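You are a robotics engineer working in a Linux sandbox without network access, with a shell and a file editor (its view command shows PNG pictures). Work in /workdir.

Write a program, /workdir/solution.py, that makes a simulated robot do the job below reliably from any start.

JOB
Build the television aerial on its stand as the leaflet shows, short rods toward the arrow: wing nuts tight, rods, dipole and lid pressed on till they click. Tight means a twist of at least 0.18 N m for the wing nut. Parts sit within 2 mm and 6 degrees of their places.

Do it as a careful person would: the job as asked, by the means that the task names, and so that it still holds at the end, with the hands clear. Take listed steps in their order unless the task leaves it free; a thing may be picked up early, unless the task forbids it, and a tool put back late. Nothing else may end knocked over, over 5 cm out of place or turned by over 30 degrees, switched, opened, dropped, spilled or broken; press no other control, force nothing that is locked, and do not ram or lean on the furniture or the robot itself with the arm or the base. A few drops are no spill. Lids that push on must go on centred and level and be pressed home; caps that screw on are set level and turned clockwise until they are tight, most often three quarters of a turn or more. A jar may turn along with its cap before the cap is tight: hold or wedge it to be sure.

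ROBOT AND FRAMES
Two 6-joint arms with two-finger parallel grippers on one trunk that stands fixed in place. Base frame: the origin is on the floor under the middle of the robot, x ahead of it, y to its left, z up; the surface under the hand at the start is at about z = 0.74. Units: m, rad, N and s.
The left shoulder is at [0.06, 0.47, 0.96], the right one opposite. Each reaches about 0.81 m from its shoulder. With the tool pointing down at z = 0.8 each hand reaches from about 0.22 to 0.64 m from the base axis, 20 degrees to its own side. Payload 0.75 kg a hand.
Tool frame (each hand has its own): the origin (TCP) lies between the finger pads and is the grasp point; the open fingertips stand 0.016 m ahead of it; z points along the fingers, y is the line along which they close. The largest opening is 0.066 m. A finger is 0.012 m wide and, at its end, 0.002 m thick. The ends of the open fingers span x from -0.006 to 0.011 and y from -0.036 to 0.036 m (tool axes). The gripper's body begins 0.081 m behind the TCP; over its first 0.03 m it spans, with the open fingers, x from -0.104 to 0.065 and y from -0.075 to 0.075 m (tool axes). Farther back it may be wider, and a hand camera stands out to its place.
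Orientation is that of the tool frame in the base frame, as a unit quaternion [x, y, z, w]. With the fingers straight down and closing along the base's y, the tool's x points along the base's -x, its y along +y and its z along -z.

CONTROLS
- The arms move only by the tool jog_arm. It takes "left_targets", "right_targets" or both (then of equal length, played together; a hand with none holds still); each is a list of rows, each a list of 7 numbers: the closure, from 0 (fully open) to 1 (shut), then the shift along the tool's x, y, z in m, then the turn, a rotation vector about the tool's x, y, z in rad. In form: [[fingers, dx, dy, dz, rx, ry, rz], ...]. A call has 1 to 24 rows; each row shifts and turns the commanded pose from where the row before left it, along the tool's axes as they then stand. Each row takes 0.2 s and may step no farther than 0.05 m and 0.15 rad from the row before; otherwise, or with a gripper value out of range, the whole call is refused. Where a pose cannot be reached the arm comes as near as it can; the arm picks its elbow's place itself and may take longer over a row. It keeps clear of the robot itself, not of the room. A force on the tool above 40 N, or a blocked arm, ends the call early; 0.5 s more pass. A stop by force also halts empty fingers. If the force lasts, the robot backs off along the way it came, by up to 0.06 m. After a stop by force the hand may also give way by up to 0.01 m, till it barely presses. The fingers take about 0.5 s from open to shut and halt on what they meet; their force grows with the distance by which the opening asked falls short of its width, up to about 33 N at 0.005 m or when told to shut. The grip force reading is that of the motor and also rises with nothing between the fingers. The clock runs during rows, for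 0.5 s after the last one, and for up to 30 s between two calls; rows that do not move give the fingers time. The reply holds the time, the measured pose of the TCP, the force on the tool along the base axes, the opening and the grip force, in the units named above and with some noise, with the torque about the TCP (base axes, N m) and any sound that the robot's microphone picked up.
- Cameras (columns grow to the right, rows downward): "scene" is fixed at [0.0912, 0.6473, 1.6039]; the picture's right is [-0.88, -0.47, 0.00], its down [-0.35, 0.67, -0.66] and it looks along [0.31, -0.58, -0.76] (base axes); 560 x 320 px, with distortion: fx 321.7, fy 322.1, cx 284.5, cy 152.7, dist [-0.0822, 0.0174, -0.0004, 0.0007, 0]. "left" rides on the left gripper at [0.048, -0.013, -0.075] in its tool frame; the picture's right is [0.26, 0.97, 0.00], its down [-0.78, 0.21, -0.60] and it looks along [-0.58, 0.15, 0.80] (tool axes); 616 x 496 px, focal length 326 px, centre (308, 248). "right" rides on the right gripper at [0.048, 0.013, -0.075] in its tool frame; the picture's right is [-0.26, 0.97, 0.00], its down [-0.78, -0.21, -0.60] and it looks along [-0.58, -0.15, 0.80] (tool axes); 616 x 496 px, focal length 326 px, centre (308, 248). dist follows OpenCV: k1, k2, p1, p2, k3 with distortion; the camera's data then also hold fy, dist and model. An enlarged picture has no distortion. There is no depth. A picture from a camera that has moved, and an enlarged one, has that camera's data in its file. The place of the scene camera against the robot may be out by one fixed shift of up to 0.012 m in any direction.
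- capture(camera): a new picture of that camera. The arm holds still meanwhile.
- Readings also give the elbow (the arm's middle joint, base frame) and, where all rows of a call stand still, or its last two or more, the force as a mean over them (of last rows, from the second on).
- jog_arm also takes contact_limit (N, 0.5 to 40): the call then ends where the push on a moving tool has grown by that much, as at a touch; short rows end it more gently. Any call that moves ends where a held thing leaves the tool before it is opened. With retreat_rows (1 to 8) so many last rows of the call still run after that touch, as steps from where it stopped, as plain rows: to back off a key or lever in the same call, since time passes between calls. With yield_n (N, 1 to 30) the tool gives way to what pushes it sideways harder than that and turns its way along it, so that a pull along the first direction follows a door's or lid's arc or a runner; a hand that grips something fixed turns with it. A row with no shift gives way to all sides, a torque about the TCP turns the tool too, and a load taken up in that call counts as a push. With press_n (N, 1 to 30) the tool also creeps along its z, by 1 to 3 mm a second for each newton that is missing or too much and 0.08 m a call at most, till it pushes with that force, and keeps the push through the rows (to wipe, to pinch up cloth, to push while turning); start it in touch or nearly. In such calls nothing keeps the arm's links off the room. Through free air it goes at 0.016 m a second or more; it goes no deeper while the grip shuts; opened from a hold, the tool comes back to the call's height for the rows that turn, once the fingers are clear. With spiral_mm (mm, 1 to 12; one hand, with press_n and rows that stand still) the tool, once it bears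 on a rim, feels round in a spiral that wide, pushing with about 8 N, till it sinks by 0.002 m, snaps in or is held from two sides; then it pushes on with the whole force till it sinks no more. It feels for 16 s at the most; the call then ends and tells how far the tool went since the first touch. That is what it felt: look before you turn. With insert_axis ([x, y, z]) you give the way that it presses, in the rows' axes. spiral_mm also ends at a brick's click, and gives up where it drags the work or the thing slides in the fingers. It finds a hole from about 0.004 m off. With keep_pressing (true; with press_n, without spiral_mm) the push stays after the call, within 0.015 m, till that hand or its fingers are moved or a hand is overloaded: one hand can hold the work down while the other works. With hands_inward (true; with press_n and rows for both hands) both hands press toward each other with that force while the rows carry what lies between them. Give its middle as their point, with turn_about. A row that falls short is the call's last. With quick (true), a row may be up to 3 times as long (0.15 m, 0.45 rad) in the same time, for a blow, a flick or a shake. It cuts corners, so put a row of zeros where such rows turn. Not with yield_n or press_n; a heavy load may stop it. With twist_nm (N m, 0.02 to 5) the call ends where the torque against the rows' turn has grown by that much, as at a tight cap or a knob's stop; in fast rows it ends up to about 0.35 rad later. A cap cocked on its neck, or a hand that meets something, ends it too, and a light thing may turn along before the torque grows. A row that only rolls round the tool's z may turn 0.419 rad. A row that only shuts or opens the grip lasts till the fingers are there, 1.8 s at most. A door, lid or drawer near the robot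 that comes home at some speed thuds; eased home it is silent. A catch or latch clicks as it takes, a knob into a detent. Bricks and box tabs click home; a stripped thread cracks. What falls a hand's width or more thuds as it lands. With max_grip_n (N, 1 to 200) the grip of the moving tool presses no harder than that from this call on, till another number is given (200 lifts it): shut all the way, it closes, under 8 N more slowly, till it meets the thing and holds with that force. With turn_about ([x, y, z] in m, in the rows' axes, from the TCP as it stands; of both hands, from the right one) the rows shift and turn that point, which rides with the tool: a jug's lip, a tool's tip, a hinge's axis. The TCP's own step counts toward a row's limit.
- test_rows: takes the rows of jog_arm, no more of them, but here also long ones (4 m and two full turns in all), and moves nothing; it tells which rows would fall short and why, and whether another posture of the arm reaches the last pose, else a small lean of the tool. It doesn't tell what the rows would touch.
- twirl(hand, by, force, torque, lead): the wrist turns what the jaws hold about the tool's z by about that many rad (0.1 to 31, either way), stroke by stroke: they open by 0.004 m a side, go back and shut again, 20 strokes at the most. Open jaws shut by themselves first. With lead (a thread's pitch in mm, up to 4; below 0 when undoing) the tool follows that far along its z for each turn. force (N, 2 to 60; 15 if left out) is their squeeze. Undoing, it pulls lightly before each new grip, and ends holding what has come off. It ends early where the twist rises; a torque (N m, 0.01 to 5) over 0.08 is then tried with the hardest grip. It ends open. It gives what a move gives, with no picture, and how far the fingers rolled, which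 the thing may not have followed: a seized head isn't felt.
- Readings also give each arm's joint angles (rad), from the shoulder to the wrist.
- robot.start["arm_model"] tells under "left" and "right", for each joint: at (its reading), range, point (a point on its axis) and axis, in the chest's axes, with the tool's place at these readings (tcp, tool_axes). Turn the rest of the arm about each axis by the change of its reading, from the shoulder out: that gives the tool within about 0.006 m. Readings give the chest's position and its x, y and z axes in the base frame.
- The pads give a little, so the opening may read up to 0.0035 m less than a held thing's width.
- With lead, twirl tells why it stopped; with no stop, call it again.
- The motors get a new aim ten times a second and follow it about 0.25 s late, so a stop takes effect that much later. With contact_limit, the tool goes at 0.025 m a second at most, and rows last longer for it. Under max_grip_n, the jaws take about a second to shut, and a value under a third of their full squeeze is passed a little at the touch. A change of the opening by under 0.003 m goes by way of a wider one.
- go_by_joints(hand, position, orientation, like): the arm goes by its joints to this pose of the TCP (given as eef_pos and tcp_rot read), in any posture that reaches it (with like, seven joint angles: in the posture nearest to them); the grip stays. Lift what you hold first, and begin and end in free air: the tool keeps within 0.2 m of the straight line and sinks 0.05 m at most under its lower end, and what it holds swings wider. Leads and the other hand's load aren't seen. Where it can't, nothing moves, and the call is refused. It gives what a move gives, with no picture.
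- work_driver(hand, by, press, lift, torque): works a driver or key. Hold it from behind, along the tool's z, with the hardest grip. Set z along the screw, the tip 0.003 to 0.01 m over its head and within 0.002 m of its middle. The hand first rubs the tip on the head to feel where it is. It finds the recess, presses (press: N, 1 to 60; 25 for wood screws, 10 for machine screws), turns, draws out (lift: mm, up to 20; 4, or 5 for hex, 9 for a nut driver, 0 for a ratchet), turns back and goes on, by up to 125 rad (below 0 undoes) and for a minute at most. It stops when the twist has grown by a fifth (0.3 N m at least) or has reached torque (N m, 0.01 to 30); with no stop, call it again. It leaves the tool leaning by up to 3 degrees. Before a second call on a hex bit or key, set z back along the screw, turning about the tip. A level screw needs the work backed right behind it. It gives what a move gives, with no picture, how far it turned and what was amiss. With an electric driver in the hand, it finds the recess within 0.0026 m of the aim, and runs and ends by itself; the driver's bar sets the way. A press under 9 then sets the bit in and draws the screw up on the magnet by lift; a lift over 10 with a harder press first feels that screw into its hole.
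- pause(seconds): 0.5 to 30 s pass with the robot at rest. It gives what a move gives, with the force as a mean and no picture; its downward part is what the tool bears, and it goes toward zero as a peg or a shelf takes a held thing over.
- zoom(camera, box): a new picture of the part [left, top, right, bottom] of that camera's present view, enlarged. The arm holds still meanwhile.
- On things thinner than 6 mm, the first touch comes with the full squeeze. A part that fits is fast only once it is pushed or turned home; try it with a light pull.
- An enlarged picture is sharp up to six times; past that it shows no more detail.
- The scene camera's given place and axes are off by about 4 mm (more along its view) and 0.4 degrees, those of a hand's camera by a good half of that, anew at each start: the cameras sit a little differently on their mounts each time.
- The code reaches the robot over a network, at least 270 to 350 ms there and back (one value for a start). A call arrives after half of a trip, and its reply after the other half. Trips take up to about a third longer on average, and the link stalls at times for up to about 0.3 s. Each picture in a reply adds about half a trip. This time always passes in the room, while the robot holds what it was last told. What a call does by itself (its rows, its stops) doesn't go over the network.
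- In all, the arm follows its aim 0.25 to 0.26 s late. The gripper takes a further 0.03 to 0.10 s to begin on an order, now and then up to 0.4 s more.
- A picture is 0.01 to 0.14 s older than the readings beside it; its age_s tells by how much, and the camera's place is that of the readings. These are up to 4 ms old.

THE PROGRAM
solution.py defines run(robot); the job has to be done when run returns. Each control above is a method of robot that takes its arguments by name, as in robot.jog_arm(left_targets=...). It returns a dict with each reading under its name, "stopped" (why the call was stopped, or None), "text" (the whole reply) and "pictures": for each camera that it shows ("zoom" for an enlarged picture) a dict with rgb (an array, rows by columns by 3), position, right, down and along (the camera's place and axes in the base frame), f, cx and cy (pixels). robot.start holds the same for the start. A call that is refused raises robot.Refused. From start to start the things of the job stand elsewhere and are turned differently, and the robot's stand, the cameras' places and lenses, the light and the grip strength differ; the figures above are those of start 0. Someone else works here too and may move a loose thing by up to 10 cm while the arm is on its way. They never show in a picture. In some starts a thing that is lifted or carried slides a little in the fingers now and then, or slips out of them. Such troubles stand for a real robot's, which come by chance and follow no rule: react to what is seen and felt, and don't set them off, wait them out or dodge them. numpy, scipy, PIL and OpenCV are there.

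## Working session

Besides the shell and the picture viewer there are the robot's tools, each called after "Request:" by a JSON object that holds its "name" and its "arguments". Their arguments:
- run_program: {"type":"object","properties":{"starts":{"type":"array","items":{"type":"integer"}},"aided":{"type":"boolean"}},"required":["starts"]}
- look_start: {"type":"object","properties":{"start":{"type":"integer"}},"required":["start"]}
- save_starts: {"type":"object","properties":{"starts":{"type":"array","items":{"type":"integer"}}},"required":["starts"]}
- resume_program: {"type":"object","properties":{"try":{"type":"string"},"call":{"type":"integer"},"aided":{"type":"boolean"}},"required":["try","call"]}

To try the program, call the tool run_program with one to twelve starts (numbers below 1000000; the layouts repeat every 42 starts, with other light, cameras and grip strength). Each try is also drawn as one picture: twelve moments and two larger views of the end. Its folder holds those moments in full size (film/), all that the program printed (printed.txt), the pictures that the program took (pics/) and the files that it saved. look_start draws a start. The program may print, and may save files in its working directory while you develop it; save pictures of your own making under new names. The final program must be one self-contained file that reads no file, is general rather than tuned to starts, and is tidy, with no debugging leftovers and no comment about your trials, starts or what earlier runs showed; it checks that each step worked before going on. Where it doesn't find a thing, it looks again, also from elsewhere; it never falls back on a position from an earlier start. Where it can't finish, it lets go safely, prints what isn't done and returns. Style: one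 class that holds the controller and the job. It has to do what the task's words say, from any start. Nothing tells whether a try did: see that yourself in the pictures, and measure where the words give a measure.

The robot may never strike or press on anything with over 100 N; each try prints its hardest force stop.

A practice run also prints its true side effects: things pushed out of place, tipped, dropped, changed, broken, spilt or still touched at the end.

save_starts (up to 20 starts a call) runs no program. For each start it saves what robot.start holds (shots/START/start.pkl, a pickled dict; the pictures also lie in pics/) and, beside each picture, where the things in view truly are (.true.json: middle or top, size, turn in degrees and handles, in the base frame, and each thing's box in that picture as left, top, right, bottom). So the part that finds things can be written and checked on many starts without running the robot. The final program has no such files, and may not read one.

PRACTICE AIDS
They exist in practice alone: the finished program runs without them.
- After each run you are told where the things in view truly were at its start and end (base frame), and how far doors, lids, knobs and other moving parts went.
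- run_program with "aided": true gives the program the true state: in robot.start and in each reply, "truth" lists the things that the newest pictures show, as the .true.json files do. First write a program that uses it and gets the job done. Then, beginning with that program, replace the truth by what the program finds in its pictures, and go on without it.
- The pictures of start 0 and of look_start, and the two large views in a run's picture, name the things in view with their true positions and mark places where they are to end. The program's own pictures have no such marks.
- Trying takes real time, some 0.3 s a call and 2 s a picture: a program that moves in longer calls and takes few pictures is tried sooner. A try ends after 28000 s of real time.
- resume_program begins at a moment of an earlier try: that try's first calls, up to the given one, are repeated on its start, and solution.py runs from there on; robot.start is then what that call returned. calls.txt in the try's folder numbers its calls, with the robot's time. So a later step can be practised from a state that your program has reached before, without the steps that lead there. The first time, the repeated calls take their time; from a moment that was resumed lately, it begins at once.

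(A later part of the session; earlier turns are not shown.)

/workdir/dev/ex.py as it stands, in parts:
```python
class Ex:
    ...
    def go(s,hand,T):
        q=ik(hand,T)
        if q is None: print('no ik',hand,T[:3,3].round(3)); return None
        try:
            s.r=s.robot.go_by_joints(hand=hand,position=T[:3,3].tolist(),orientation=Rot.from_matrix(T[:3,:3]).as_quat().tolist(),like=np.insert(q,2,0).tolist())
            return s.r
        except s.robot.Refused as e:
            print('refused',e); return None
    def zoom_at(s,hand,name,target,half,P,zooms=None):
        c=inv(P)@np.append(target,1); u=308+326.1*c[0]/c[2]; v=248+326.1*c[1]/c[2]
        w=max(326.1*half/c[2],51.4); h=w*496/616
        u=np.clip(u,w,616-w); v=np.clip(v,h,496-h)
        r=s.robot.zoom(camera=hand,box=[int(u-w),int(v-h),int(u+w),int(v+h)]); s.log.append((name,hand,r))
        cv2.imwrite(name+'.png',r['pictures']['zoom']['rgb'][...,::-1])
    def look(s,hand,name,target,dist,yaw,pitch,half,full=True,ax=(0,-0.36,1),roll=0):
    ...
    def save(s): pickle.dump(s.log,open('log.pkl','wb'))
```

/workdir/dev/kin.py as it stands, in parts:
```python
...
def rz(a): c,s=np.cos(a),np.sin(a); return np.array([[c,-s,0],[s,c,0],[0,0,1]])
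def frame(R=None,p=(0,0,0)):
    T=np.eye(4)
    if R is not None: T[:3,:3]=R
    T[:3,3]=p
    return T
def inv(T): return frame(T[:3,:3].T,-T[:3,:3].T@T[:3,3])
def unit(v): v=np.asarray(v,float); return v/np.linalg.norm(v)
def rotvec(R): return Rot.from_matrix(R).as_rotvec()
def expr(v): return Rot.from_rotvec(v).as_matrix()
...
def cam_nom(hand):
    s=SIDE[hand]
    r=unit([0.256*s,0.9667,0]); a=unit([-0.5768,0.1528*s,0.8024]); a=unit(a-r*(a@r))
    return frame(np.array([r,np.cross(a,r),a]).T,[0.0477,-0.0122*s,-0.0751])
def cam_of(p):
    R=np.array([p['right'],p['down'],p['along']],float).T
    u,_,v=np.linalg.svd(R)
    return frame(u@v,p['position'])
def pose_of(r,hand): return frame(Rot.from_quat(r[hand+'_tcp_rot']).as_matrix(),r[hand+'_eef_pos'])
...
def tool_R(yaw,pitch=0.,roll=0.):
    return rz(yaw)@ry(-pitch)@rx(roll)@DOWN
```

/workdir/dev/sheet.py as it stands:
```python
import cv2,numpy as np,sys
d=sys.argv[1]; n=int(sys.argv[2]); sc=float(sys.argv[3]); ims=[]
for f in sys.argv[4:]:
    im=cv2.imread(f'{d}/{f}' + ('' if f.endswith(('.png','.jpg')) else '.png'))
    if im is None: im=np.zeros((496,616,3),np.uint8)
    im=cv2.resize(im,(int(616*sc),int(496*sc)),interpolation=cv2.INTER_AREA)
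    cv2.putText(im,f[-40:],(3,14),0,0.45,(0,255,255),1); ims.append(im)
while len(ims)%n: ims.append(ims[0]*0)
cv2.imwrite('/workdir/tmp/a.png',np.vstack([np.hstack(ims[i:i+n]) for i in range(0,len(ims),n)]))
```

View /workdir/tmp/a.png

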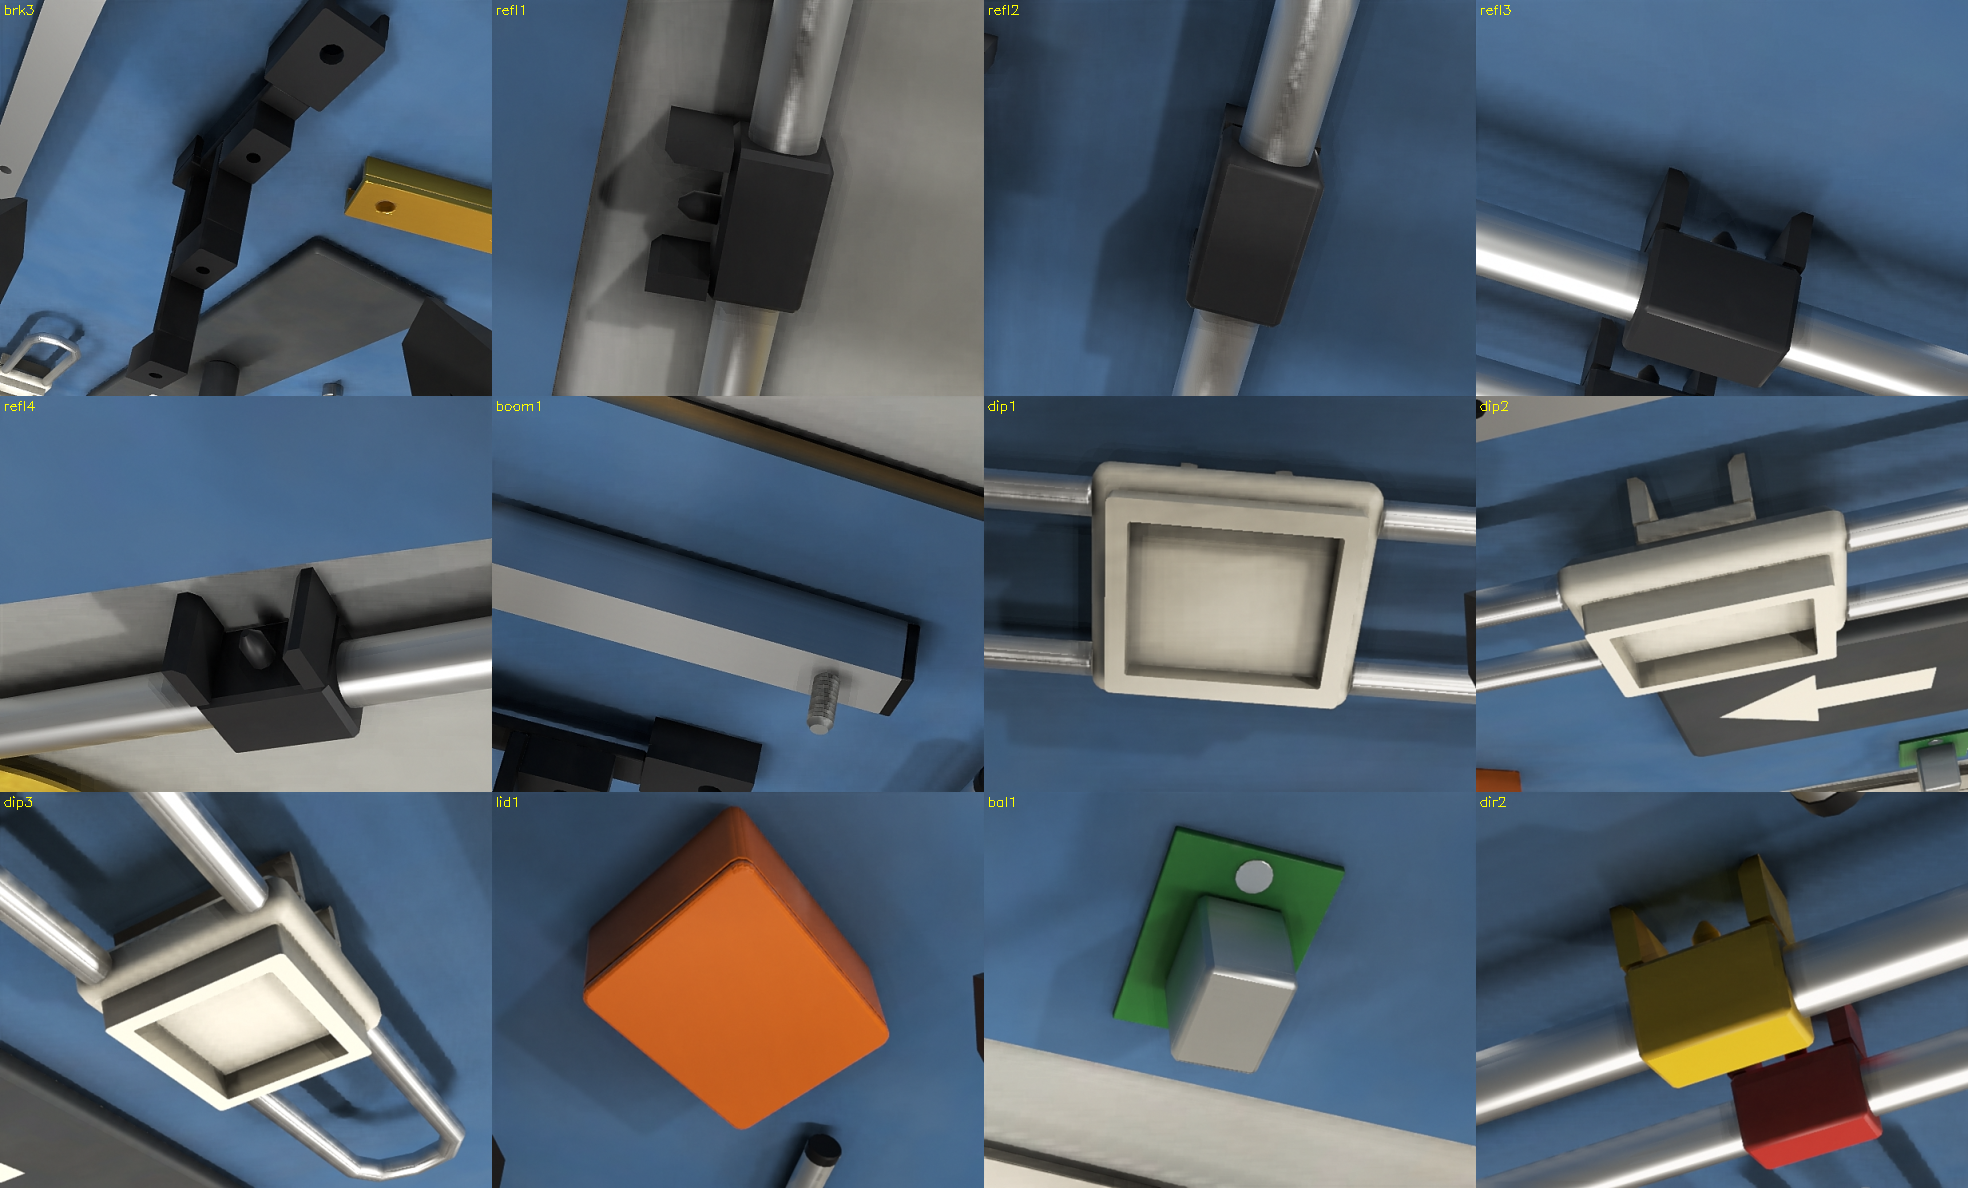

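```bash
cd /workdir/dev; cat > vis.py <<'E'

# ---------------------------------------------------------------- shapes (drawn in mm, kept in m)
from types import SimpleNamespace as Rec
AXES = {'z': np.eye(3), 'y': np.eye(3)[:, [0, 2, 1]], 'x': np.eye(3)[:, [1, 2, 0]]}

def edge(a, b, n1, n2, r=0.0, w=1.0):
    return np.concatenate([np.multiply(a, 1e-3), np.multiply(b, 1e-3), n1, n2, [r * 1e-3, w]])

def prism(poly, lo, hi, axis='z', r=0.0, w=1.0):
    """A convex outline drawn out along an axis, with its edges rounded by r."""
    M, P = AXES[axis], np.array(poly, float)
    D = np.roll(P, -1, 0) - P
    N = np.c_[D[:, 1], -D[:, 0]] / np.linalg.norm(D, axis=1)[:, None]
    N *= np.sign(N[0] @ (P[0] - P.mean(0)))
    B = np.roll(N, 1, 0)
    Q = P - r * (N + B) / (1 + (N * B).sum(1))[:, None]
    at, ez, edges = (lambda p, z: M @ [p[0], p[1], z]), M[:, 2], []
    for i in range(len(P)):
        j, n = (i + 1) % len(P), at(N[i], 0)
        edges += [edge(at(Q[i], lo + r), at(Q[j], lo + r), n, -ez, r, w), edge(at(Q[i], hi - r), at(Q[j], hi - r), n, ez, r, w),
                  edge(at(Q[i], lo + r), at(Q[i], hi - r), n, at(B[i], 0), r, w)]
    planes = [np.append(at(n, 0), n @ p * 1e-3) for n, p in zip(N, P)] + [np.append(ez, hi * 1e-3), np.append(-ez, -lo * 1e-3)]
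    corners = np.array([at(p, z) for p in P for z in (lo, hi)]) * 1e-3
    return [Rec(edges=edges if w else [], planes=np.array(planes), corners=corners, slack=0.45e-3 * r + 1e-4)]

def box(x0, x1, y0, y1, z0, z1, r=0.0, w=1.0):
    return prism([(x0, y0), (x1, y0), (x1, y1), (x0, y1)], z0, z1, 'z', r, w)

def spokes(axis, n):
    u = unit(np.cross(axis, [0.8, 0.6, 0] if abs(axis[2]) > 0.5 else [0, 0, 1]))
    a = np.arange(n + 1) * 2 * np.pi / n
    return np.outer(np.cos(a), u) + np.outer(np.sin(a), np.cross(axis, u))

def ring(centre, radius, axis=(0, 0, 1), w=1.0, rim=False):
    """A circle on a face, or (rim) the end of a cylinder."""
    axis = np.array(axis, float)
    S = spokes(axis, 16)
    edges = [edge(centre + 1.013 * radius * a, centre + 1.013 * radius * b, axis, unit(a + b) if rim else axis, 0, w) for a, b in zip(S, S[1:])]
    return [Rec(edges=edges, planes=None)]

def tube(a, b, radius, w=1.0, ends=(1, 1)):
    a, b = np.array(a, float), np.array(b, float)
    d, zero = unit(b - a), np.zeros(3)
    S = spokes(d, 8)[:8]
    planes = [np.append(s, (s @ a + radius) * 1e-3) for s in S] + [np.append(d, d @ b * 1e-3), np.append(-d, -d @ a * 1e-3)]
    out = [Rec(edges=[edge(a, b, zero, zero, radius, w), edge(b, a, zero, zero, radius, w)], planes=np.array(planes),
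               corners=np.vstack([a + radius * S, b + radius * S]) * 1e-3, slack=0.1e-3 * radius + 1e-4)]
    for p, n, weight in ((a, -d, ends[0]), (b, d, ends[1])):
        if weight:
            out += ring(p, radius, n, w * weight, True)
    return out

def outline(points, normal=(0, 0, 1), w=1.0):
    return [Rec(edges=[edge(a, b, normal, normal, 0, w) for a, b in zip(points, points[1:] + points[:1])], planes=None)]

def assemble(pieces):
    solids = [p for p in pieces if p.planes is not None]
    planes = np.zeros((len(solids), max([len(p.planes) for p in solids] + [1]), 4))
    planes[..., 3] = 1.0
    for row, p in zip(planes, solids):
        row[:len(p.planes)] = p.planes - [0, 0, 0, p.slack]
    return Rec(edges=np.array([e for p in pieces for e in p.edges]).reshape(-1, 14), planes=planes, solids=solids,
               corners=np.vstack([p.corners for p in solids]))

# ---------------------------------------------------------------- pictures
def move(T, p):
    return p @ T[:3, :3].T + T[:3, 3]

def nudge(T, x):
    """T after a shift x[:3] and a turn x[3:] in its own axes."""
    return T @ frame(expr(x[3:]), x[:3])

def offset(T, U):
    D = inv(T) @ U
    return np.r_[D[:3, 3], rotvec(D[:3, :3])]

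def make_view(picture, T):
    return Rec(rgb=picture['rgb'], f=picture['f'], c=np.array([picture['cx'], picture['cy']]) - 0.5, T=T,
               size=np.array(picture['rgb'].shape[1::-1]), slopes={}, maps={}, blockers=[])

def project(view, p):
    return view.c + view.f * p[..., :2] / np.maximum(p[..., 2:], 1e-3)

def slopes(view, blur):
    if blur not in view.slopes:
        img = cv2.GaussianBlur((view.rgb.astype(np.float32) / 255) ** 0.7 * 255, (0, 0), blur)
        view.slopes[blur] = [cv2.Sobel(img, cv2.CV_32F, *d, scale=(blur + 0.5) / 8) for d in ((1, 0), (0, 1))]
    return view.slopes[blur]

def hidden(eye, points, shape):
    """Which points the shape hides from the eye, all in the shape's frame."""
    n, d = shape.planes[..., :3], shape.planes[..., 3]
    room = (d - n @ eye)[..., None].astype(np.float32)
    rate = n.astype(np.float32) @ (points - eye).T.astype(np.float32)
    t = room / np.where(np.abs(rate) < 1e-9, 1e-9, rate)
    enter = np.where(rate < -1e-9, t, 0).max(1)
    leave = np.where(rate >= -1e-9, t, 1).min(1)
    return (enter < np.minimum(leave, 1)).any(0)

def edge_points(E, part, eye):
    """Points at the given parts of edges E as seen from the eye: place, direction, whether it faces the eye, whether it is on the outline."""
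    p = E[:, :3] + part[:, None] * (E[:, 3:6] - E[:, :3])
    t = E[:, 3:6] - E[:, :3]
    t /= np.linalg.norm(t, axis=1)[:, None]
    v = eye - p
    v /= np.linalg.norm(v, axis=1)[:, None]
    f1, f2, mid = (E[:, 6:9] * v).sum(1), (E[:, 9:12] * v).sum(1), E[:, 6:9] + E[:, 9:12]
    smooth = ~E[:, 6:9].any(1)
    rim = smooth | (f1 * f2 < 0)
    side = np.cross(t, v)
    side *= np.where((side * mid).sum(1) < 0, -1, 1)[:, None]
    out = np.where(rim[:, None], side, mid)
    out /= np.linalg.norm(out, axis=1)[:, None] + 1e-12
    return p + E[:, 12:13] * out, t, smooth | (np.maximum(f1, f2) > 0.06), rim

def samples(view, shape, T, count=400, border=3, blockers=()):
    """About count points on the edges of a shape at pose T that the view can show."""
    C = inv(view.T) @ T
    eye, E = inv(C)[:3, 3], shape.edges
    a, b = move(C, E[:, :3]), move(C, E[:, 3:6])
    grid = np.linspace(0, 1, 25)[:, None, None]
    along = a + grid * (b - a)
    uv = project(view, along)
    inside = (along[..., 2] > 0.02) & (np.abs(uv - view.size / 2) < view.size / 2 + 20).all(2)
    seen = (np.linalg.norm(np.diff(uv, axis=0), axis=2).clip(0, 200) * (inside[1:] | inside[:-1])).T
    run = np.cumsum((seen * np.maximum(E[:, 13:], 1)).ravel())
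    marks = np.arange(0.5, run[-1], max(run[-1] / (2.2 * count), 1.5))
    k = np.searchsorted(run, marks)
    before = np.r_[0, run][k]
    index, part = k // 24, (k % 24 + (marks - before) / (run[k] - before)) / 24
    p, t, keep, rim = edge_points(E[index], part, eye)
    q = move(C, p)
    keep &= (q[:, 2] > 0.02) & (np.abs(project(view, q) - view.size / 2) < view.size / 2 - border).all(1)
    keep[keep] = ~hidden(eye, p[keep], shape)
    for other, U in list(blockers) + view.blockers:
        D = inv(U) @ T
        keep[keep] = ~hidden(move(D, eye), move(D, p[keep]), other)
    weight = np.minimum(E[index, 13], 1) * np.where(rim | (E[index, 6:9] == E[index, 9:12]).all(1), 1.0, np.where(E[index, 12] > 0, 0.25, 0.6))
    return Rec(p=p[keep], t=t[keep], w=weight[keep], index=index[keep], part=part[keep])

def image_edges(view, T, s):
    """Pixel places, normals and their change with a nudge of T."""
    C = inv(view.T) @ T
    q, t = move(C, s.p), s.t @ C[:3, :3].T
    d = t[:, :2] - q[:, :2] * (t[:, 2:] / q[:, 2:])
    n = np.c_[-d[:, 1], d[:, 0]] / (np.linalg.norm(d, axis=1)[:, None] + 1e-12)
    g = (np.c_[n, -(n * q[:, :2]).sum(1) / q[:, 2]] * (view.f / q[:, 2:])) @ C[:3, :3]
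    return project(view, q), n, np.c_[g, np.cross(s.p, g)]

def crossings(view, uv, n, reach, blur):
    """The strongest picture edges across each point: distance along the normal, and strength from 0 to 1."""
    step = max(0.7 * blur, 0.6)
    k = np.arange(-np.ceil(reach / step) - 1, np.ceil(reach / step) + 2) * step
    x, y = [(uv[:, i:i + 1] + n[:, i:i + 1] * k).astype(np.float32) for i in (0, 1)]
    gx, gy = [cv2.remap(g, x, y, cv2.INTER_LINEAR, borderValue=0) for g in slopes(view, blur)]
    nx, ny = n[:, 0, None, None], n[:, 1, None, None]
    across, along = np.linalg.norm(gx * nx + gy * ny, axis=2), np.linalg.norm(gy * nx - gx * ny, axis=2)
    left, mid, right = across[:, :-2], across[:, 1:-1], across[:, 2:]
    clean = np.maximum(mid - 1.5 * along[:, 1:-1] - 1.5, 0) * ((mid >= left) & (mid > right))
    place = k[1:-1] + step * 0.5 * (left - right) / np.minimum(left - 2 * mid + right, -1e-6)
    top = np.argsort(-clean, axis=1)[:, :4]
    clean = np.take_along_axis(clean, top, 1)
    return np.take_along_axis(place, top, 1).clip(-2 * reach, 2 * reach), clean / (clean + 7.0)

def fit(views, shape, T, spread, reach=8.0, prior=None, blockers=(), count=400):
    """Refine the pose T of a shape on the edges in the views. spread: how far (6 numbers, own axes) it may lie from the prior."""
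    prior = T if prior is None else prior
    info = np.diag(1 / np.square(spread)) if np.ndim(spread) == 1 else np.linalg.inv(spread)
    widths = [w for w in (reach, reach / 2.2, reach / 5) if w > 3.5] + [3.0]
    result = Rec(T=T, score=0.0, H=np.zeros((6, 6)), n=0)
    for width in widths:
        blur = 0.8 if width < 6 else 1.5 if width < 16 else 3.0
        J, D, S, W, floor = [], [], [], [], []
        for view in views:
            s = samples(view, shape, T, count, blockers=blockers)
            if len(s.p) > 5:
                uv, n, jac = image_edges(view, T, s)
                d, strength = crossings(view, uv, n, width + 1, blur)
                J.append(jac), D.append(d), S.append(strength), W.append(s.w * min(1.0, 60 / s.w.sum()))
                floor.append(np.hypot(0.5, 1.2e-4 * np.linalg.norm(jac[:, :3], axis=1)))
        if not J:
            return result
        J, D, S, W, floor = map(np.concatenate, (J, D, S, W, floor))
        x, away = np.zeros(6), offset(prior, T)
        for sigma in np.geomspace(width / 2, width / 5, 7):
            sigma = np.maximum(sigma, floor)
            like = S * np.exp(-0.5 * ((D - (J @ x)[:, None]) / sigma[:, None]) ** 2)
            share = like / (like.sum(1, keepdims=True) + 0.15) * (W / sigma ** 2)[:, None]
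            H = J.T @ (share.sum(1)[:, None] * J)
            x = np.linalg.solve(H + info, J.T @ (share * D).sum(1) - info @ away)
        T = nudge(T, x)
        result = Rec(T=T, score=float(like.max(1) @ W / W.sum()), H=H, n=len(W))
    return result

def direction_maps(view, shrink):
    """Edge strength in eight directions on a coarser grid."""
    if shrink not in view.maps:
        gx, gy = slopes(view, 0.8 if shrink < 3 else 1.5)
        xx, xy, yy = (gx * gx).sum(2), (gx * gy).sum(2), (gy * gy).sum(2)
        size = np.maximum(np.sqrt(np.hypot(xx - yy, 2 * xy)) - 2.0, 0)
        size /= size + 8.0
        angle, maps = 0.5 * np.arctan2(2 * xy, xx - yy), []
        for k in range(8):
            m = size * np.maximum(np.cos(2 * (angle - k * np.pi / 8)), 0) ** 3
            m = cv2.dilate(m.astype(np.float32), np.ones((shrink, shrink), np.uint8))
            m = cv2.resize(m, None, fx=1 / shrink, fy=1 / shrink, interpolation=cv2.INTER_AREA)
            maps.append(m - 0.6 * cv2.blur(m, (9, 9)))
        view.maps[shrink] = np.array(maps)
    return view.maps[shrink]

def slide(view, shape, T, reach, shrink, blockers=(), count=120):
    """How well the shape's edges match at each shift in the picture up to reach pixels: (score map, pixels per cell)."""
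    s, r = samples(view, shape, T, count, blockers=blockers), int(np.ceil(reach / shrink))
    total = np.zeros((2 * r + 1, 2 * r + 1), np.float32)
    if len(s.p) < 6:
        return total
    maps = direction_maps(view, shrink)
    uv, n, _ = image_edges(view, T, s)
    cell = np.rint((uv + 0.5) / shrink - 0.5).astype(int)
    turn = np.rint(np.arctan2(n[:, 1], n[:, 0]) * 8 / np.pi).astype(int) % 8
    for (x, y), k, w in zip(cell, turn, s.w):
        patch = maps[k, max(y - r, 0):y + r + 1, max(x - r, 0):x + r + 1]
        top, left = max(r - y, 0), max(r - x, 0)
        total[top:top + patch.shape[0], left:left + patch.shape[1]] += w * patch
    return total / s.w.sum()

def peaks(score, count, apart=2):
    top = (score >= cv2.dilate(score, np.ones((2 * apart + 1,) * 2, np.uint8))) & (score > 0)
    y, x = np.nonzero(top)
    order = np.argsort(-score[y, x])[:count]
    return [(float(score[y[i], x[i]]), np.array([x[i], y[i]])) for i in order]
E
cat > shapes.py <<'E'

P = dict(
 s_t=6,s_r=2,s_post=11,s_px=0,s_top=83,s_sl=42,s_sw=14,s_st=6,s_sr=1.2,s_stud=25,s_studr=2.9,s_a0=95,s_a1=128,s_a2=158,s_aw=7,s_ah=19,
 b_stud=-277.5,b_cap=2,b_r=0.3,b_hr=2.3,b_HR=3.4,
 b_h0=-140,b_h1=-80,b_h2=-40,b_h3=10,b_h4=60,b_h5=110,b_h6=165,b_h7=220,b_h8=275,
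 c_t=3,c_leg=2.8,c_h=25,c_hr=3.8,c_r=0.4,
 n_r=7.3,n_h=9,n_t=1.6,n_hole=3.6,n_x0=6,n_z0=2,n_x1=14,n_z1=6,n_z2=14,n_x3=15,n_x4=10,n_z5=9,
 r_r=5,r_z=16,r_bx=7,r_by=11,r_b0=9,r_br=1,r_lo=10.8,r_li=7.8,r_lt=9.6,r_lc=3,r_cap=3,r_peg=2,r_pz=3,
 l_r=2,
 k_t=1.6,k_x=7,k_y=9,k_r=1,k_py=14,k_pr=3.2,
 d_x=22,d_y=27,d_z0=12,d_z1=22,d_r=2,d_rx=19,d_ry=24,d_ix=15,d_iy=20,d_fl=22,d_tx=15,d_tz=17,d_tr=3.5,d_lx=18,d_lo=11,d_li=8,d_lt=9.6,d_end=110,
 a_x0=-55.5,a_x1=-27,a_z1=13,a_zb=9,a_hx=-41,a_hr=3.5,a_w=7.5,a_zs=13,a_f0=16,a_f1=34,a_zf=13,a_li=8,
 a_s0=-13,a_s1=15,a_s2=43,a_t0=28,a_t1=60,a_t2=93,a_bl=12,a_bh=12,a_pt=4,a_sr=2.3,
)
def shapes(P=P):
    g=Rec(**P); S={}
    S['stand']=(box(-170,170,-42.5,42.5,0,g.s_t,g.s_r)+tube((g.s_px,0,g.s_t),(g.s_px,0,g.s_top-g.s_st),g.s_post,ends=(0.5,0))
        +box(g.s_px-g.s_sl,g.s_px+g.s_sl,-g.s_sw,g.s_sw,g.s_top-g.s_st,g.s_top,g.s_sr)
        +[p for s in (-1,1) for p in tube((g.s_px+s*g.s_stud,0,g.s_top),(g.s_px+s*g.s_stud,0,111),g.s_studr,ends=(0.5,0))+ring((g.s_px+s*g.s_stud,0,112),2.0,rim=True)]
        +outline([(x,y,g.s_t+0.1) for x,y in [(g.s_a0,-g.s_aw),(g.s_a1,-g.s_aw),(g.s_a1,-g.s_ah),(g.s_a2,0),(g.s_a1,g.s_ah),(g.s_a1,g.s_aw),(g.s_a0,g.s_aw)]]))
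    S['boom']=(box(-292.5,292.5,-7.5,7.5,0,15,g.b_r)+tube((g.b_stud,0,15),(g.b_stud,0,27),2.9,ends=(0.5,0))+ring((g.b_stud,0,28),2.0,rim=True)
        +[p for i in range(9) for p in ring((P[f'b_h{i}'],0,15),g.b_HR if i in (2,3) else g.b_hr,w=3)])
    S['clamp']=(box(-38,38,-11,11,12-g.c_t,12,g.c_r)+box(-38,38,-11,-11+g.c_leg,0,12-g.c_t)+box(-38,38,11-g.c_leg,11,0,12-g.c_t)+ring((g.c_h,0,12),g.c_hr)+ring((-g.c_h,0,12),g.c_hr))
    S['nut']=tube((0,0,0),(0,0,g.n_h),g.n_r)+ring((0,0,g.n_h),g.n_hole)+ring((0,0,0),g.n_hole,(0,0,-1))+[p for s in (-1,1) for p in prism([(s*x,z) for x,z in [(g.n_x0,g.n_z0),(g.n_x1,g.n_z1),(16,g.n_z2),(g.n_x3,19),(g.n_x4,19),(g.n_x0,g.n_z5)]],-g.n_t,g.n_t,'y')]
    def legs(x,lo,li,lt,lc,top): return [p for s in (-1,1) for p in prism([(s*lo,0),(s*lt,0),(s*li,lc),(s*li,top),(s*lo,top)],-x,x,'x',w=0.6)]
    for name,L in (('reflector',139),('red',84),('yellow',74),('green',64)):
        S[name]=(box(-g.r_bx,g.r_bx,-g.r_by,g.r_by,g.r_b0,23,g.r_br,w=2)+legs(g.r_bx,g.r_lo,g.r_li,g.r_lt,g.r_lc,g.r_b0)
          +tube((0,g.r_by,g.r_z),(0,L,g.r_z),g.r_r)+tube((0,-g.r_by,g.r_z),(0,-L,g.r_z),g.r_r))
    S['lid']=box(-22,22,-27,27,0,24,g.l_r)
    S['balun']=box(-14,14,-19,19,0,g.k_t)+box(-g.k_x,g.k_x,-g.k_y,g.k_y,g.k_t-g.k_r,20,g.k_r)+ring((0,g.k_py,g.k_t+.2),g.k_pr)+ring((0,-g.k_py,g.k_t+.2),g.k_pr)
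    loop=[]
    for s in (-1,1):
        pts=[(g.d_tx,s*g.d_y,g.d_tz)]+[(g.d_tx*np.cos(a),s*(g.d_end+g.d_tx*np.sin(a)),g.d_tz) for a in np.linspace(0,np.pi,5)]+[(-g.d_tx,s*g.d_y,g.d_tz)]
        for a,b in zip(pts,pts[1:]): loop+=tube(a,b,g.d_tr,ends=(0,0))
    S['dipole']=(box(-g.d_x,g.d_x,-g.d_y,g.d_y,g.d_z0,g.d_z1,g.d_r)+box(-g.d_rx,g.d_rx,-g.d_ry,g.d_ry,g.d_z1,28)
        +outline([(g.d_ix,g.d_iy,28),(-g.d_ix,g.d_iy,28),(-g.d_ix,-g.d_iy,28),(g.d_ix,-g.d_iy,28)])+legs(g.d_lx,g.d_lo,g.d_li,g.d_lt,g.r_lc,g.d_z0)+loop)
    b=box(g.a_x0,g.a_x1,-11,11,g.a_zb,g.a_z1)+box(g.a_f0,g.a_f1,-11,11,g.a_zb,g.a_zf)+box(g.a_x1,g.a_f0,-g.a_w,g.a_w,g.a_zb,g.a_zs)+ring((g.a_hx,0,g.a_z1),g.a_hr,w=2)
    for x0,x1 in ((g.a_x0,g.a_x1),(g.a_f0,g.a_f1)): b+=box(x0,x1,-11,-g.a_li,0,g.a_zb)+box(x0,x1,g.a_li,11,0,g.a_zb)
    for i,(x,t) in enumerate(((g.a_s0,g.a_t0),(g.a_s1,g.a_t1),(g.a_s2,g.a_t2))):
        b+=box(x-g.a_bl,x+g.a_bl,-g.a_w,g.a_w,g.a_zs if i==0 else t-g.a_bh,t)+ring((x,0,t),g.a_sr,w=2)
        if i: b+=box(x-g.a_bl-g.a_pt,x-g.a_bl,-g.a_w,g.a_w,g.a_zs,t)
    S['bracket']=b
    return S
E
cat > tool.py <<'E'
import sys,json,glob
for f in ('kin','vis','shapes'): exec(open(f'/workdir/dev/{f}.py').read())
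np.set_printoptions(precision=3,suppress=True,linewidth=200)
def draw(view,items,scale=1,col=(0,255,255),count=900):
    im=cv2.resize(view.rgb[...,::-1].copy(),None,fx=scale,fy=scale,interpolation=cv2.INTER_CUBIC)
    im=((im/255.)**0.7*255).astype(np.uint8)
    for sh,T in items:
        s=samples(view,sh,T,count)
        if len(s.p):
            for u in image_edges(view,T,s)[0]:
                x,y=np.rint((u+.5)*scale-.5).astype(int); im[y:y+1,x:x+1]=col
                if scale>=1: im[y:y+2,x:x+1]=col
    return im
def sheet(ims,n,name='/workdir/tmp/a.png',sc=1):
    ims=[cv2.resize(i,None,fx=sc,fy=sc,interpolation=cv2.INTER_AREA) if sc!=1 else i for i in ims]
    while len(ims)%n: ims.append(ims[0]*0)
    cv2.imwrite(name,np.vstack([np.hstack(ims[i:i+n]) for i in range(0,len(ims),n)]))
def coarse(view,sh,T,reach,shrink,spread,ctr=None,rolls=(0,),n=3,fr=None):
    best=None
    for roll in rolls:
        T1=view.T@frame(rz(roll))@inv(view.T)@T
        sc=slide(view,sh,T1,reach,shrink)
        for s,xy in peaks(sc,n):
            d=(xy-len(sc)//2)*shrink/view.f
            D=view.T@frame(expr([-d[1],d[0],0]))@inv(view.T)
            r=fit([view],sh,D@T1,spread,reach=fr or 2.5*shrink)
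            if best is None or r.score>best.score: best=r
    return best
E
cat > m1.py <<'E'
exec(open('/workdir/dev/tool.py').read())
log=pickle.load(open('/workdir/runs/007_start1/log.pkl','rb'))
S={k:assemble(v) for k,v in shapes().items()}
def at(x,y,yaw,z=0.747): return frame(rz(np.radians(yaw)),[x,y,z])
W={'stand':('stand',at(.51,.015,-90)),'clamp':('clamp',at(.49,.24,-161)),'nut':('nut',at(.584,.257,63)),'brk':('bracket',at(.405,.23,-90)),
 'refl':('reflector',at(.495,.388,-90)),'boom':('boom',at(.335,.013,-90)),'dip':('dipole',at(.405,-.13,0)),'lid':('lid',at(.55,-.252,134)),'bal':('balun',at(.623,-.064,-87)),'dir':('red',at(.39,-.311,-90))}
out=[];ims=[]
for name,hand,r in log:
    if name.endswith('_f') or name in('refl1','refl4'): continue
    k,T=W[name[:-1]]
    if name=='dir2': k,T='yellow',at(.39,-.358,-90)
    p=r['pictures']['zoom']; v=make_view(p,cam_of(p))
    t0=time.time()
    b=coarse(v,S[k],T,200,8,[.01,.01,.01,.04,.04,.06],rolls=(-.04,0,.04))
    print(name,round(b.score,2),offset(T,b.T),round(time.time()-t0,2))
    out.append((name,k,p,b.T)); ims.append(draw(v,[(S[k],b.T)]))
pickle.dump(out,open('/workdir/tmp/m1.pkl','wb'))
sheet(ims,5,sc=0.65)
E
python3 m1.py
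```

```text
stand1 0.39 [-0.009  0.007 -0.013 -0.028 -0.028 -0.05 ] 0.52
stand2 0.38 [-0.025  0.013  0.005  0.009  0.057  0.049] 0.53
stand3 0.32 [ 0.009  0.004  0.006 -0.002 -0.022 -0.039] 0.46
clamp1 0.64 [-0.003 -0.002 -0.001  0.021 -0.059 -0.028] 0.44
clamp2 0.7 [ 0.004  0.008  0.006  0.038 -0.008 -0.023] 0.47
nut1 0.3 [ 0.003 -0.003 -0.007  0.046 -0.009 -0.024] 0.51
nut2 0.32 [ 0.001 -0.016  0.006 -0.041 -0.016  0.04 ] 0.45
brk1 0.21 [-0.001  0.    -0.001 -0.02   0.006 -0.019] 0.4
brk2 0.22 [-0.008  0.013  0.007  0.018  0.045  0.007] 0.38
brk3 0.21 [ 0.01  -0.001  0.003 -0.001  0.006 -0.024] 0.4
refl2 0.64 [-0.002  0.002 -0.001 -0.009  0.013 -0.021] 0.32
refl3 0.49 [ 0.009  0.001  0.008 -0.006  0.034 -0.044] 0.39
boom1 0.72 [-0.011  0.008 -0.004  0.016  0.03  -0.014] 0.53
dip1 0.42 [ 0.001  0.    -0.004 -0.025  0.013 -0.027] 0.53
dip2 0.4 [ 0.001 -0.    -0.004  0.013  0.002 -0.022] 0.42
dip3 0.38 [ 0.003  0.    -0.004 -0.003  0.002 -0.044] 0.38
lid1 0.6 [ 0.001  0.001  0.002 -0.011  0.004 -0.024] 0.41
bal1 0.49 [-0.     0.    -0.001 -0.012 -0.004 -0.018] 0.36
dir1 0.64 [-0.001 -0.001  0.     0.007 -0.004 -0.027] 0.4
dir2 0.55 [ 0.003  0.    -0.001 -0.019 -0.05  -0.018] 0.55
```

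View /workdir/tmp/a.png

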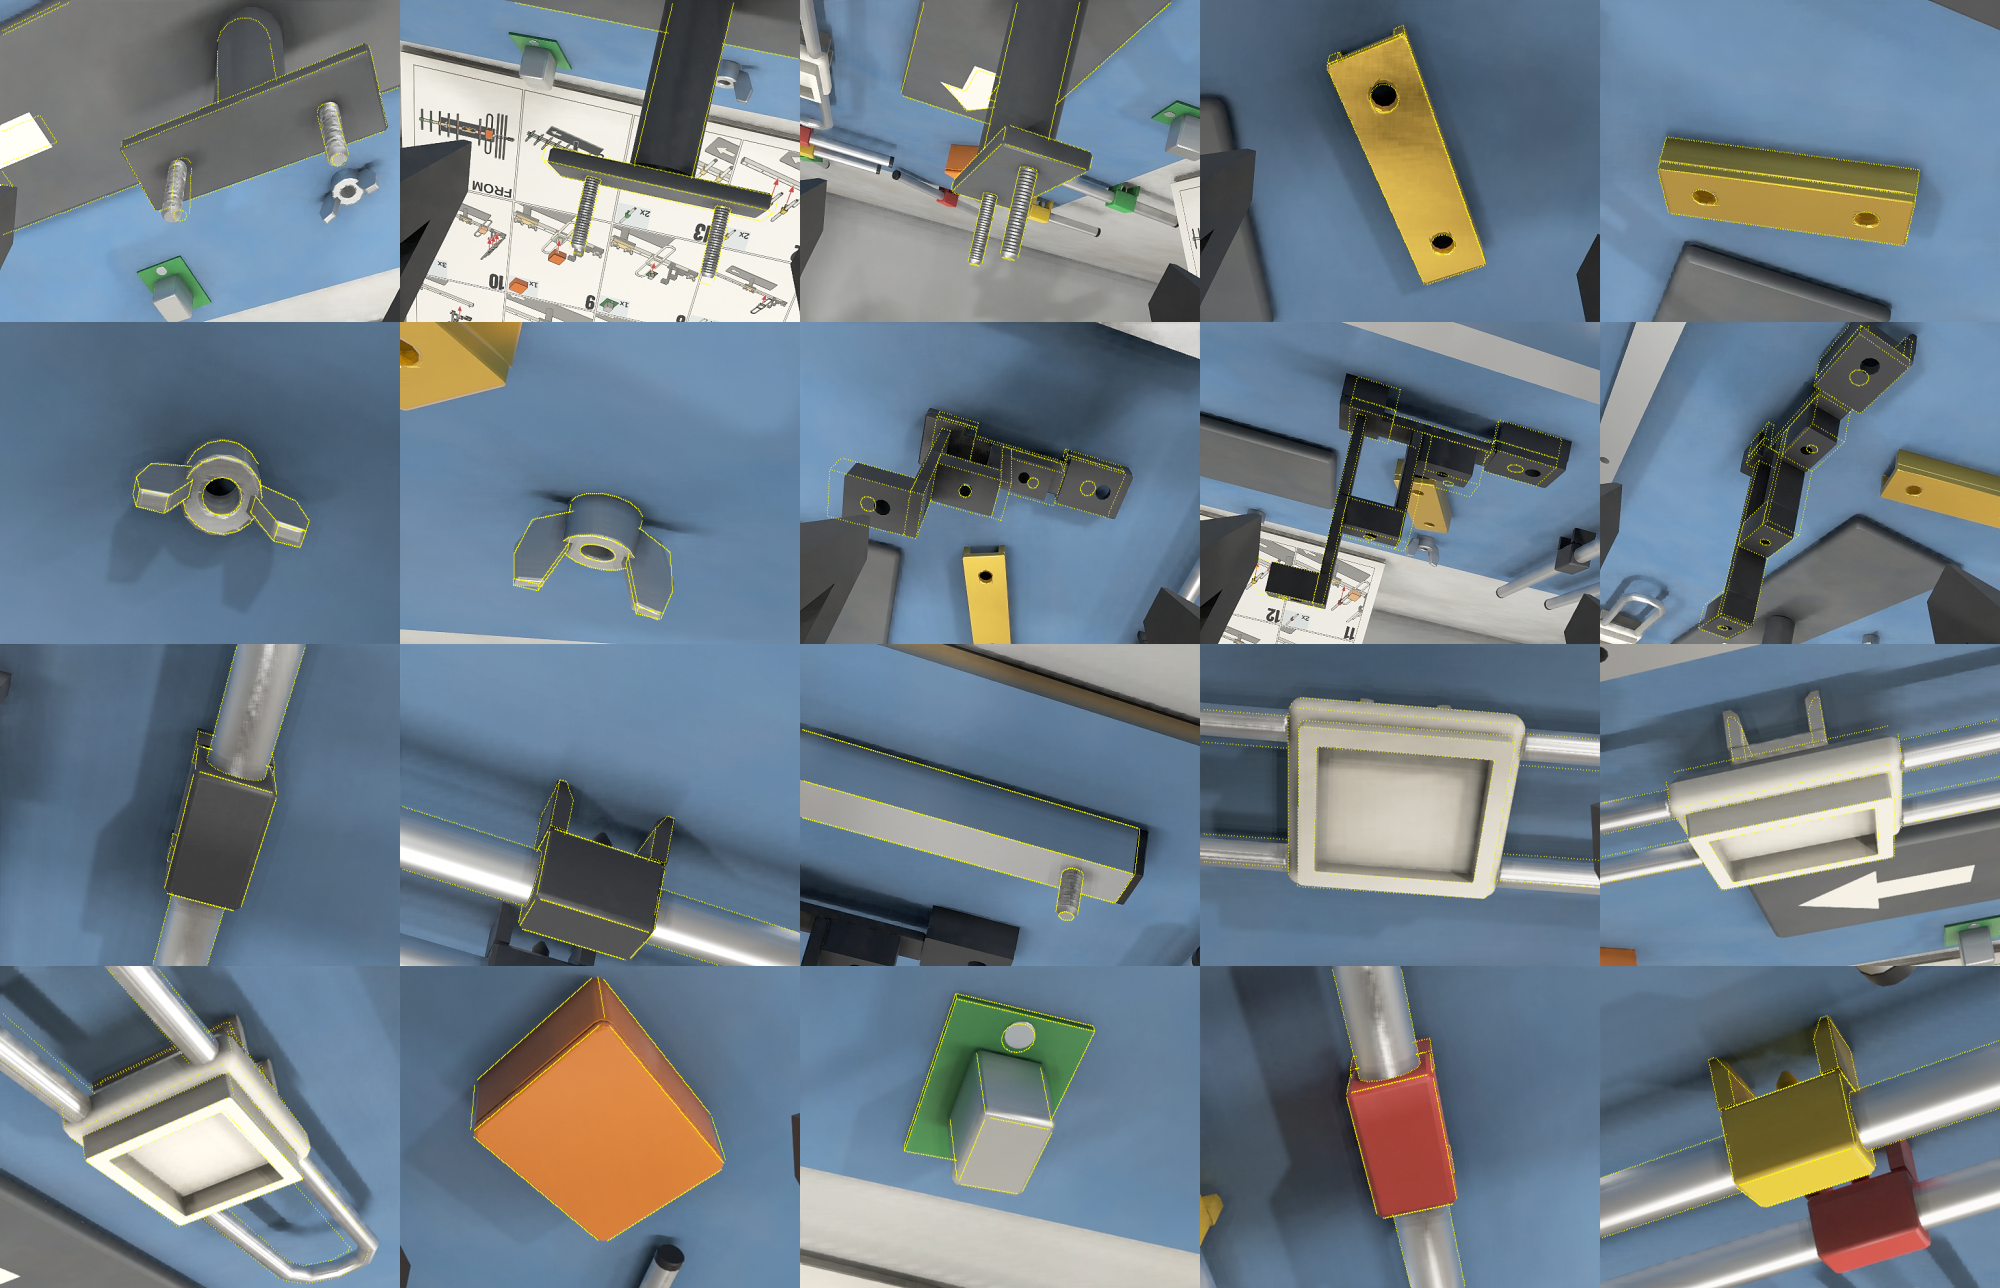

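```bash
cd /workdir/dev; cat > exp3.py <<'E'

def run(robot):
    e=Ex(robot)
    def grip(hand,c):
        e.r=robot.jog_arm(**{hand+'_targets':[[c,0,0,0,0,0,0]]*2}); print(c,e.r[hand+'_gripper_width'],e.r[hand+'_gripper_force'])
    def cap(hand,name):
        r=robot.capture(camera=hand); e.log.append((name+'_f',hand,r)); cv2.imwrite(name+'_f.png',r['pictures'][hand]['rgb'][...,::-1])
    e.go('left',frame(tool_R(-0.3),[0.35,0.3,1.05]))
    tcp=np.array([0.42,-0.12,1.0])
    e.go('right',frame(tool_R(0.0),tcp))
    e.look('left','g1',tcp+[0,0,0.05],0.3,-1.57,1.2,0.11,full=False)
    e.go('right',frame(tool_R(-1.57),tcp))
    e.zoom_at('left','g2',tcp+[0,0,0.05],0.11,pose_of(e.r,'left')@cam_nom('left'))
    e.zoom_at('left','g2b',tcp+[0,0,0.0],0.05,pose_of(e.r,'left')@cam_nom('left'))
    grip('right',0.75)
    e.zoom_at('left','g3',tcp+[0,0,0.05],0.11,pose_of(e.r,'left')@cam_nom('left'))
    e.go('right',frame(tool_R(0.0),tcp))
    e.zoom_at('left','g3b',tcp+[0,0,0.01],0.05,pose_of(e.r,'left')@cam_nom('left'))
    e.go('right',frame(tool_R(0.8),tcp))
    e.zoom_at('left','g4',tcp+[0,0,0.05],0.11,pose_of(e.r,'left')@cam_nom('left'))
    e.go('left',frame(tool_R(-0.3),[0.35,0.3,1.05]))
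    e.go('right',frame(tool_R(0.0,0.9),[0.5,-0.35,0.95]))
    for c in (0,0.3,0.5,0.75,0.9,1.0):
        grip('right',c); cap('right',f'f{int(c*100)}')
    grip('right',0)
    for i,y in enumerate((-0.22,-0.10,0.0)):
        e.look('right',f'boomr{i}',[0.335,y,0.76],0.25,0.3,-0.1,0.1)
    e.look('right','dipe',[0.405,-0.22,0.76],0.2,0.0,0,0.06)
    e.look('right','dip4',[0.405,-0.13,0.76],0.25,-0.1,0.9,0.05)
    e.look('right','arrow',[0.51,-0.11,0.75],0.22,0.5,0.2,0.08)
    e.look('right','lid2',[0.55,-0.252,0.759],0.25,0.0,0.8,0.05)
    e.look('right','bal2',[0.623,-0.064,0.757],0.28,1.2,0.8,0.04)
    e.look('right','ov1',[0.5,-0.4,0.75],0.36,0.0,-0.15,0)
    e.go('right',frame(tool_R(0.3),[0.35,-0.35,1.05]))
    for i,y in enumerate((0.08,0.2)):
        e.look('left',f'booml{i}',[0.335,y,0.76],0.25,-0.3,-0.1,0.1)
    e.look('left','brk4',[0.405,0.23,0.793],0.2,-0.25,0.75,0.075)
    e.look('left','brk5',[0.405,0.23,0.793],0.22,0.3,0.3,0.075)
    e.look('left','brk6',[0.405,0.23,0.793],0.22,-0.9,-0.1,0.075)
    e.look('left','ov2',[0.5,0.35,0.75],0.36,0.0,-0.15,0)
    e.save()
E
cat kin.py ex.py exp3.py > ../solution.py
```

```text
(no output)
```

Request:
{"name": "run_program", "arguments": {"starts": [1]}}

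```text
start 1: the program ran to its end; ended at 87 s after 72 calls; force stops 0; side effects: none; picture: runs/008_start1/film.png
truly, at the start (base frame, m): aerial stand middle [0.51, 0.015, 0.803], turned -90.0 degrees; aerial boom middle [0.335, 0.013, 0.761], turned -90.0 degrees; boom clamp middle [0.49, 0.24, 0.753], turned -161.0 degrees; reflector bracket middle [0.405, 0.23, 0.793], turned -90.0 degrees; balun board middle [0.623, -0.064, 0.757], turned -87.0 degrees; wing nut middle [0.584, 0.257, 0.756], turned 63.0 degrees; wing nut middle [0.592, 0.043, 0.756], turned -69.0 degrees; wing nut middle [0.633, 0.119, 0.756], turned 167.0 degrees; folded dipole middle [0.405, -0.13, 0.761], turned 0.0 degrees; dipole lid middle [0.55, -0.252, 0.759], turned 134.0 degrees; reflector rod middle [0.44, 0.486, 0.747], turned 92.0 degrees; reflector rod middle [0.495, 0.388, 0.758], turned -90.0 degrees; reflector rod middle [0.495, 0.341, 0.758], turned -90.0 degrees; long director rod middle [0.39, -0.311, 0.758], turned -90.0 degrees; long director rod middle [0.547, -0.448, 0.751], turned -128.0 degrees; medium director rod middle [0.39, -0.358, 0.758], turned -90.0 degrees
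truly, at the end (base frame, m): aerial stand middle [0.51, 0.015, 0.803], turned -90.0 degrees; aerial boom middle [0.335, 0.013, 0.761], turned -90.0 degrees; boom clamp middle [0.49, 0.24, 0.753], turned -161.0 degrees; reflector bracket middle [0.405, 0.23, 0.793], turned -90.0 degrees; balun board middle [0.623, -0.064, 0.757], turned -87.0 degrees; wing nut middle [0.584, 0.257, 0.756], turned 63.0 degrees; wing nut middle [0.592, 0.043, 0.756], turned -69.0 degrees; wing nut middle [0.633, 0.119, 0.756], turned 167.0 degrees; folded dipole middle [0.405, -0.13, 0.761], turned 0.0 degrees; dipole lid middle [0.55, -0.252, 0.759], turned 134.0 degrees; reflector rod middle [0.44, 0.486, 0.747], turned 92.0 degrees; reflector rod middle [0.495, 0.388, 0.758], turned -90.0 degrees; reflector rod middle [0.495, 0.341, 0.758], turned -90.0 degrees; long director rod middle [0.39, -0.311, 0.758], turned -90.0 degrees; long director rod middle [0.547, -0.448, 0.751], turned -128.0 degrees; medium director rod middle [0.39, -0.358, 0.758], turned -90.0 degrees
0.75 0.016 0.1
0 0.0657 0.1
0.3 0.0467 0.1
0.5 0.0326 0.0
0.75 0.0167 0.1
0.9 0.0072 0.1
1.0 0.0002 17.3
0 0.0661 0.1
```

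```bash
cd /workdir; python3 dev/sheet.py runs/008_start1 4 0.8 g1 g2 g2b g3 g3b g4 f0_f f75_f brk4 boomr1 ov1_f ov2_f
```

```text
(no output)
```

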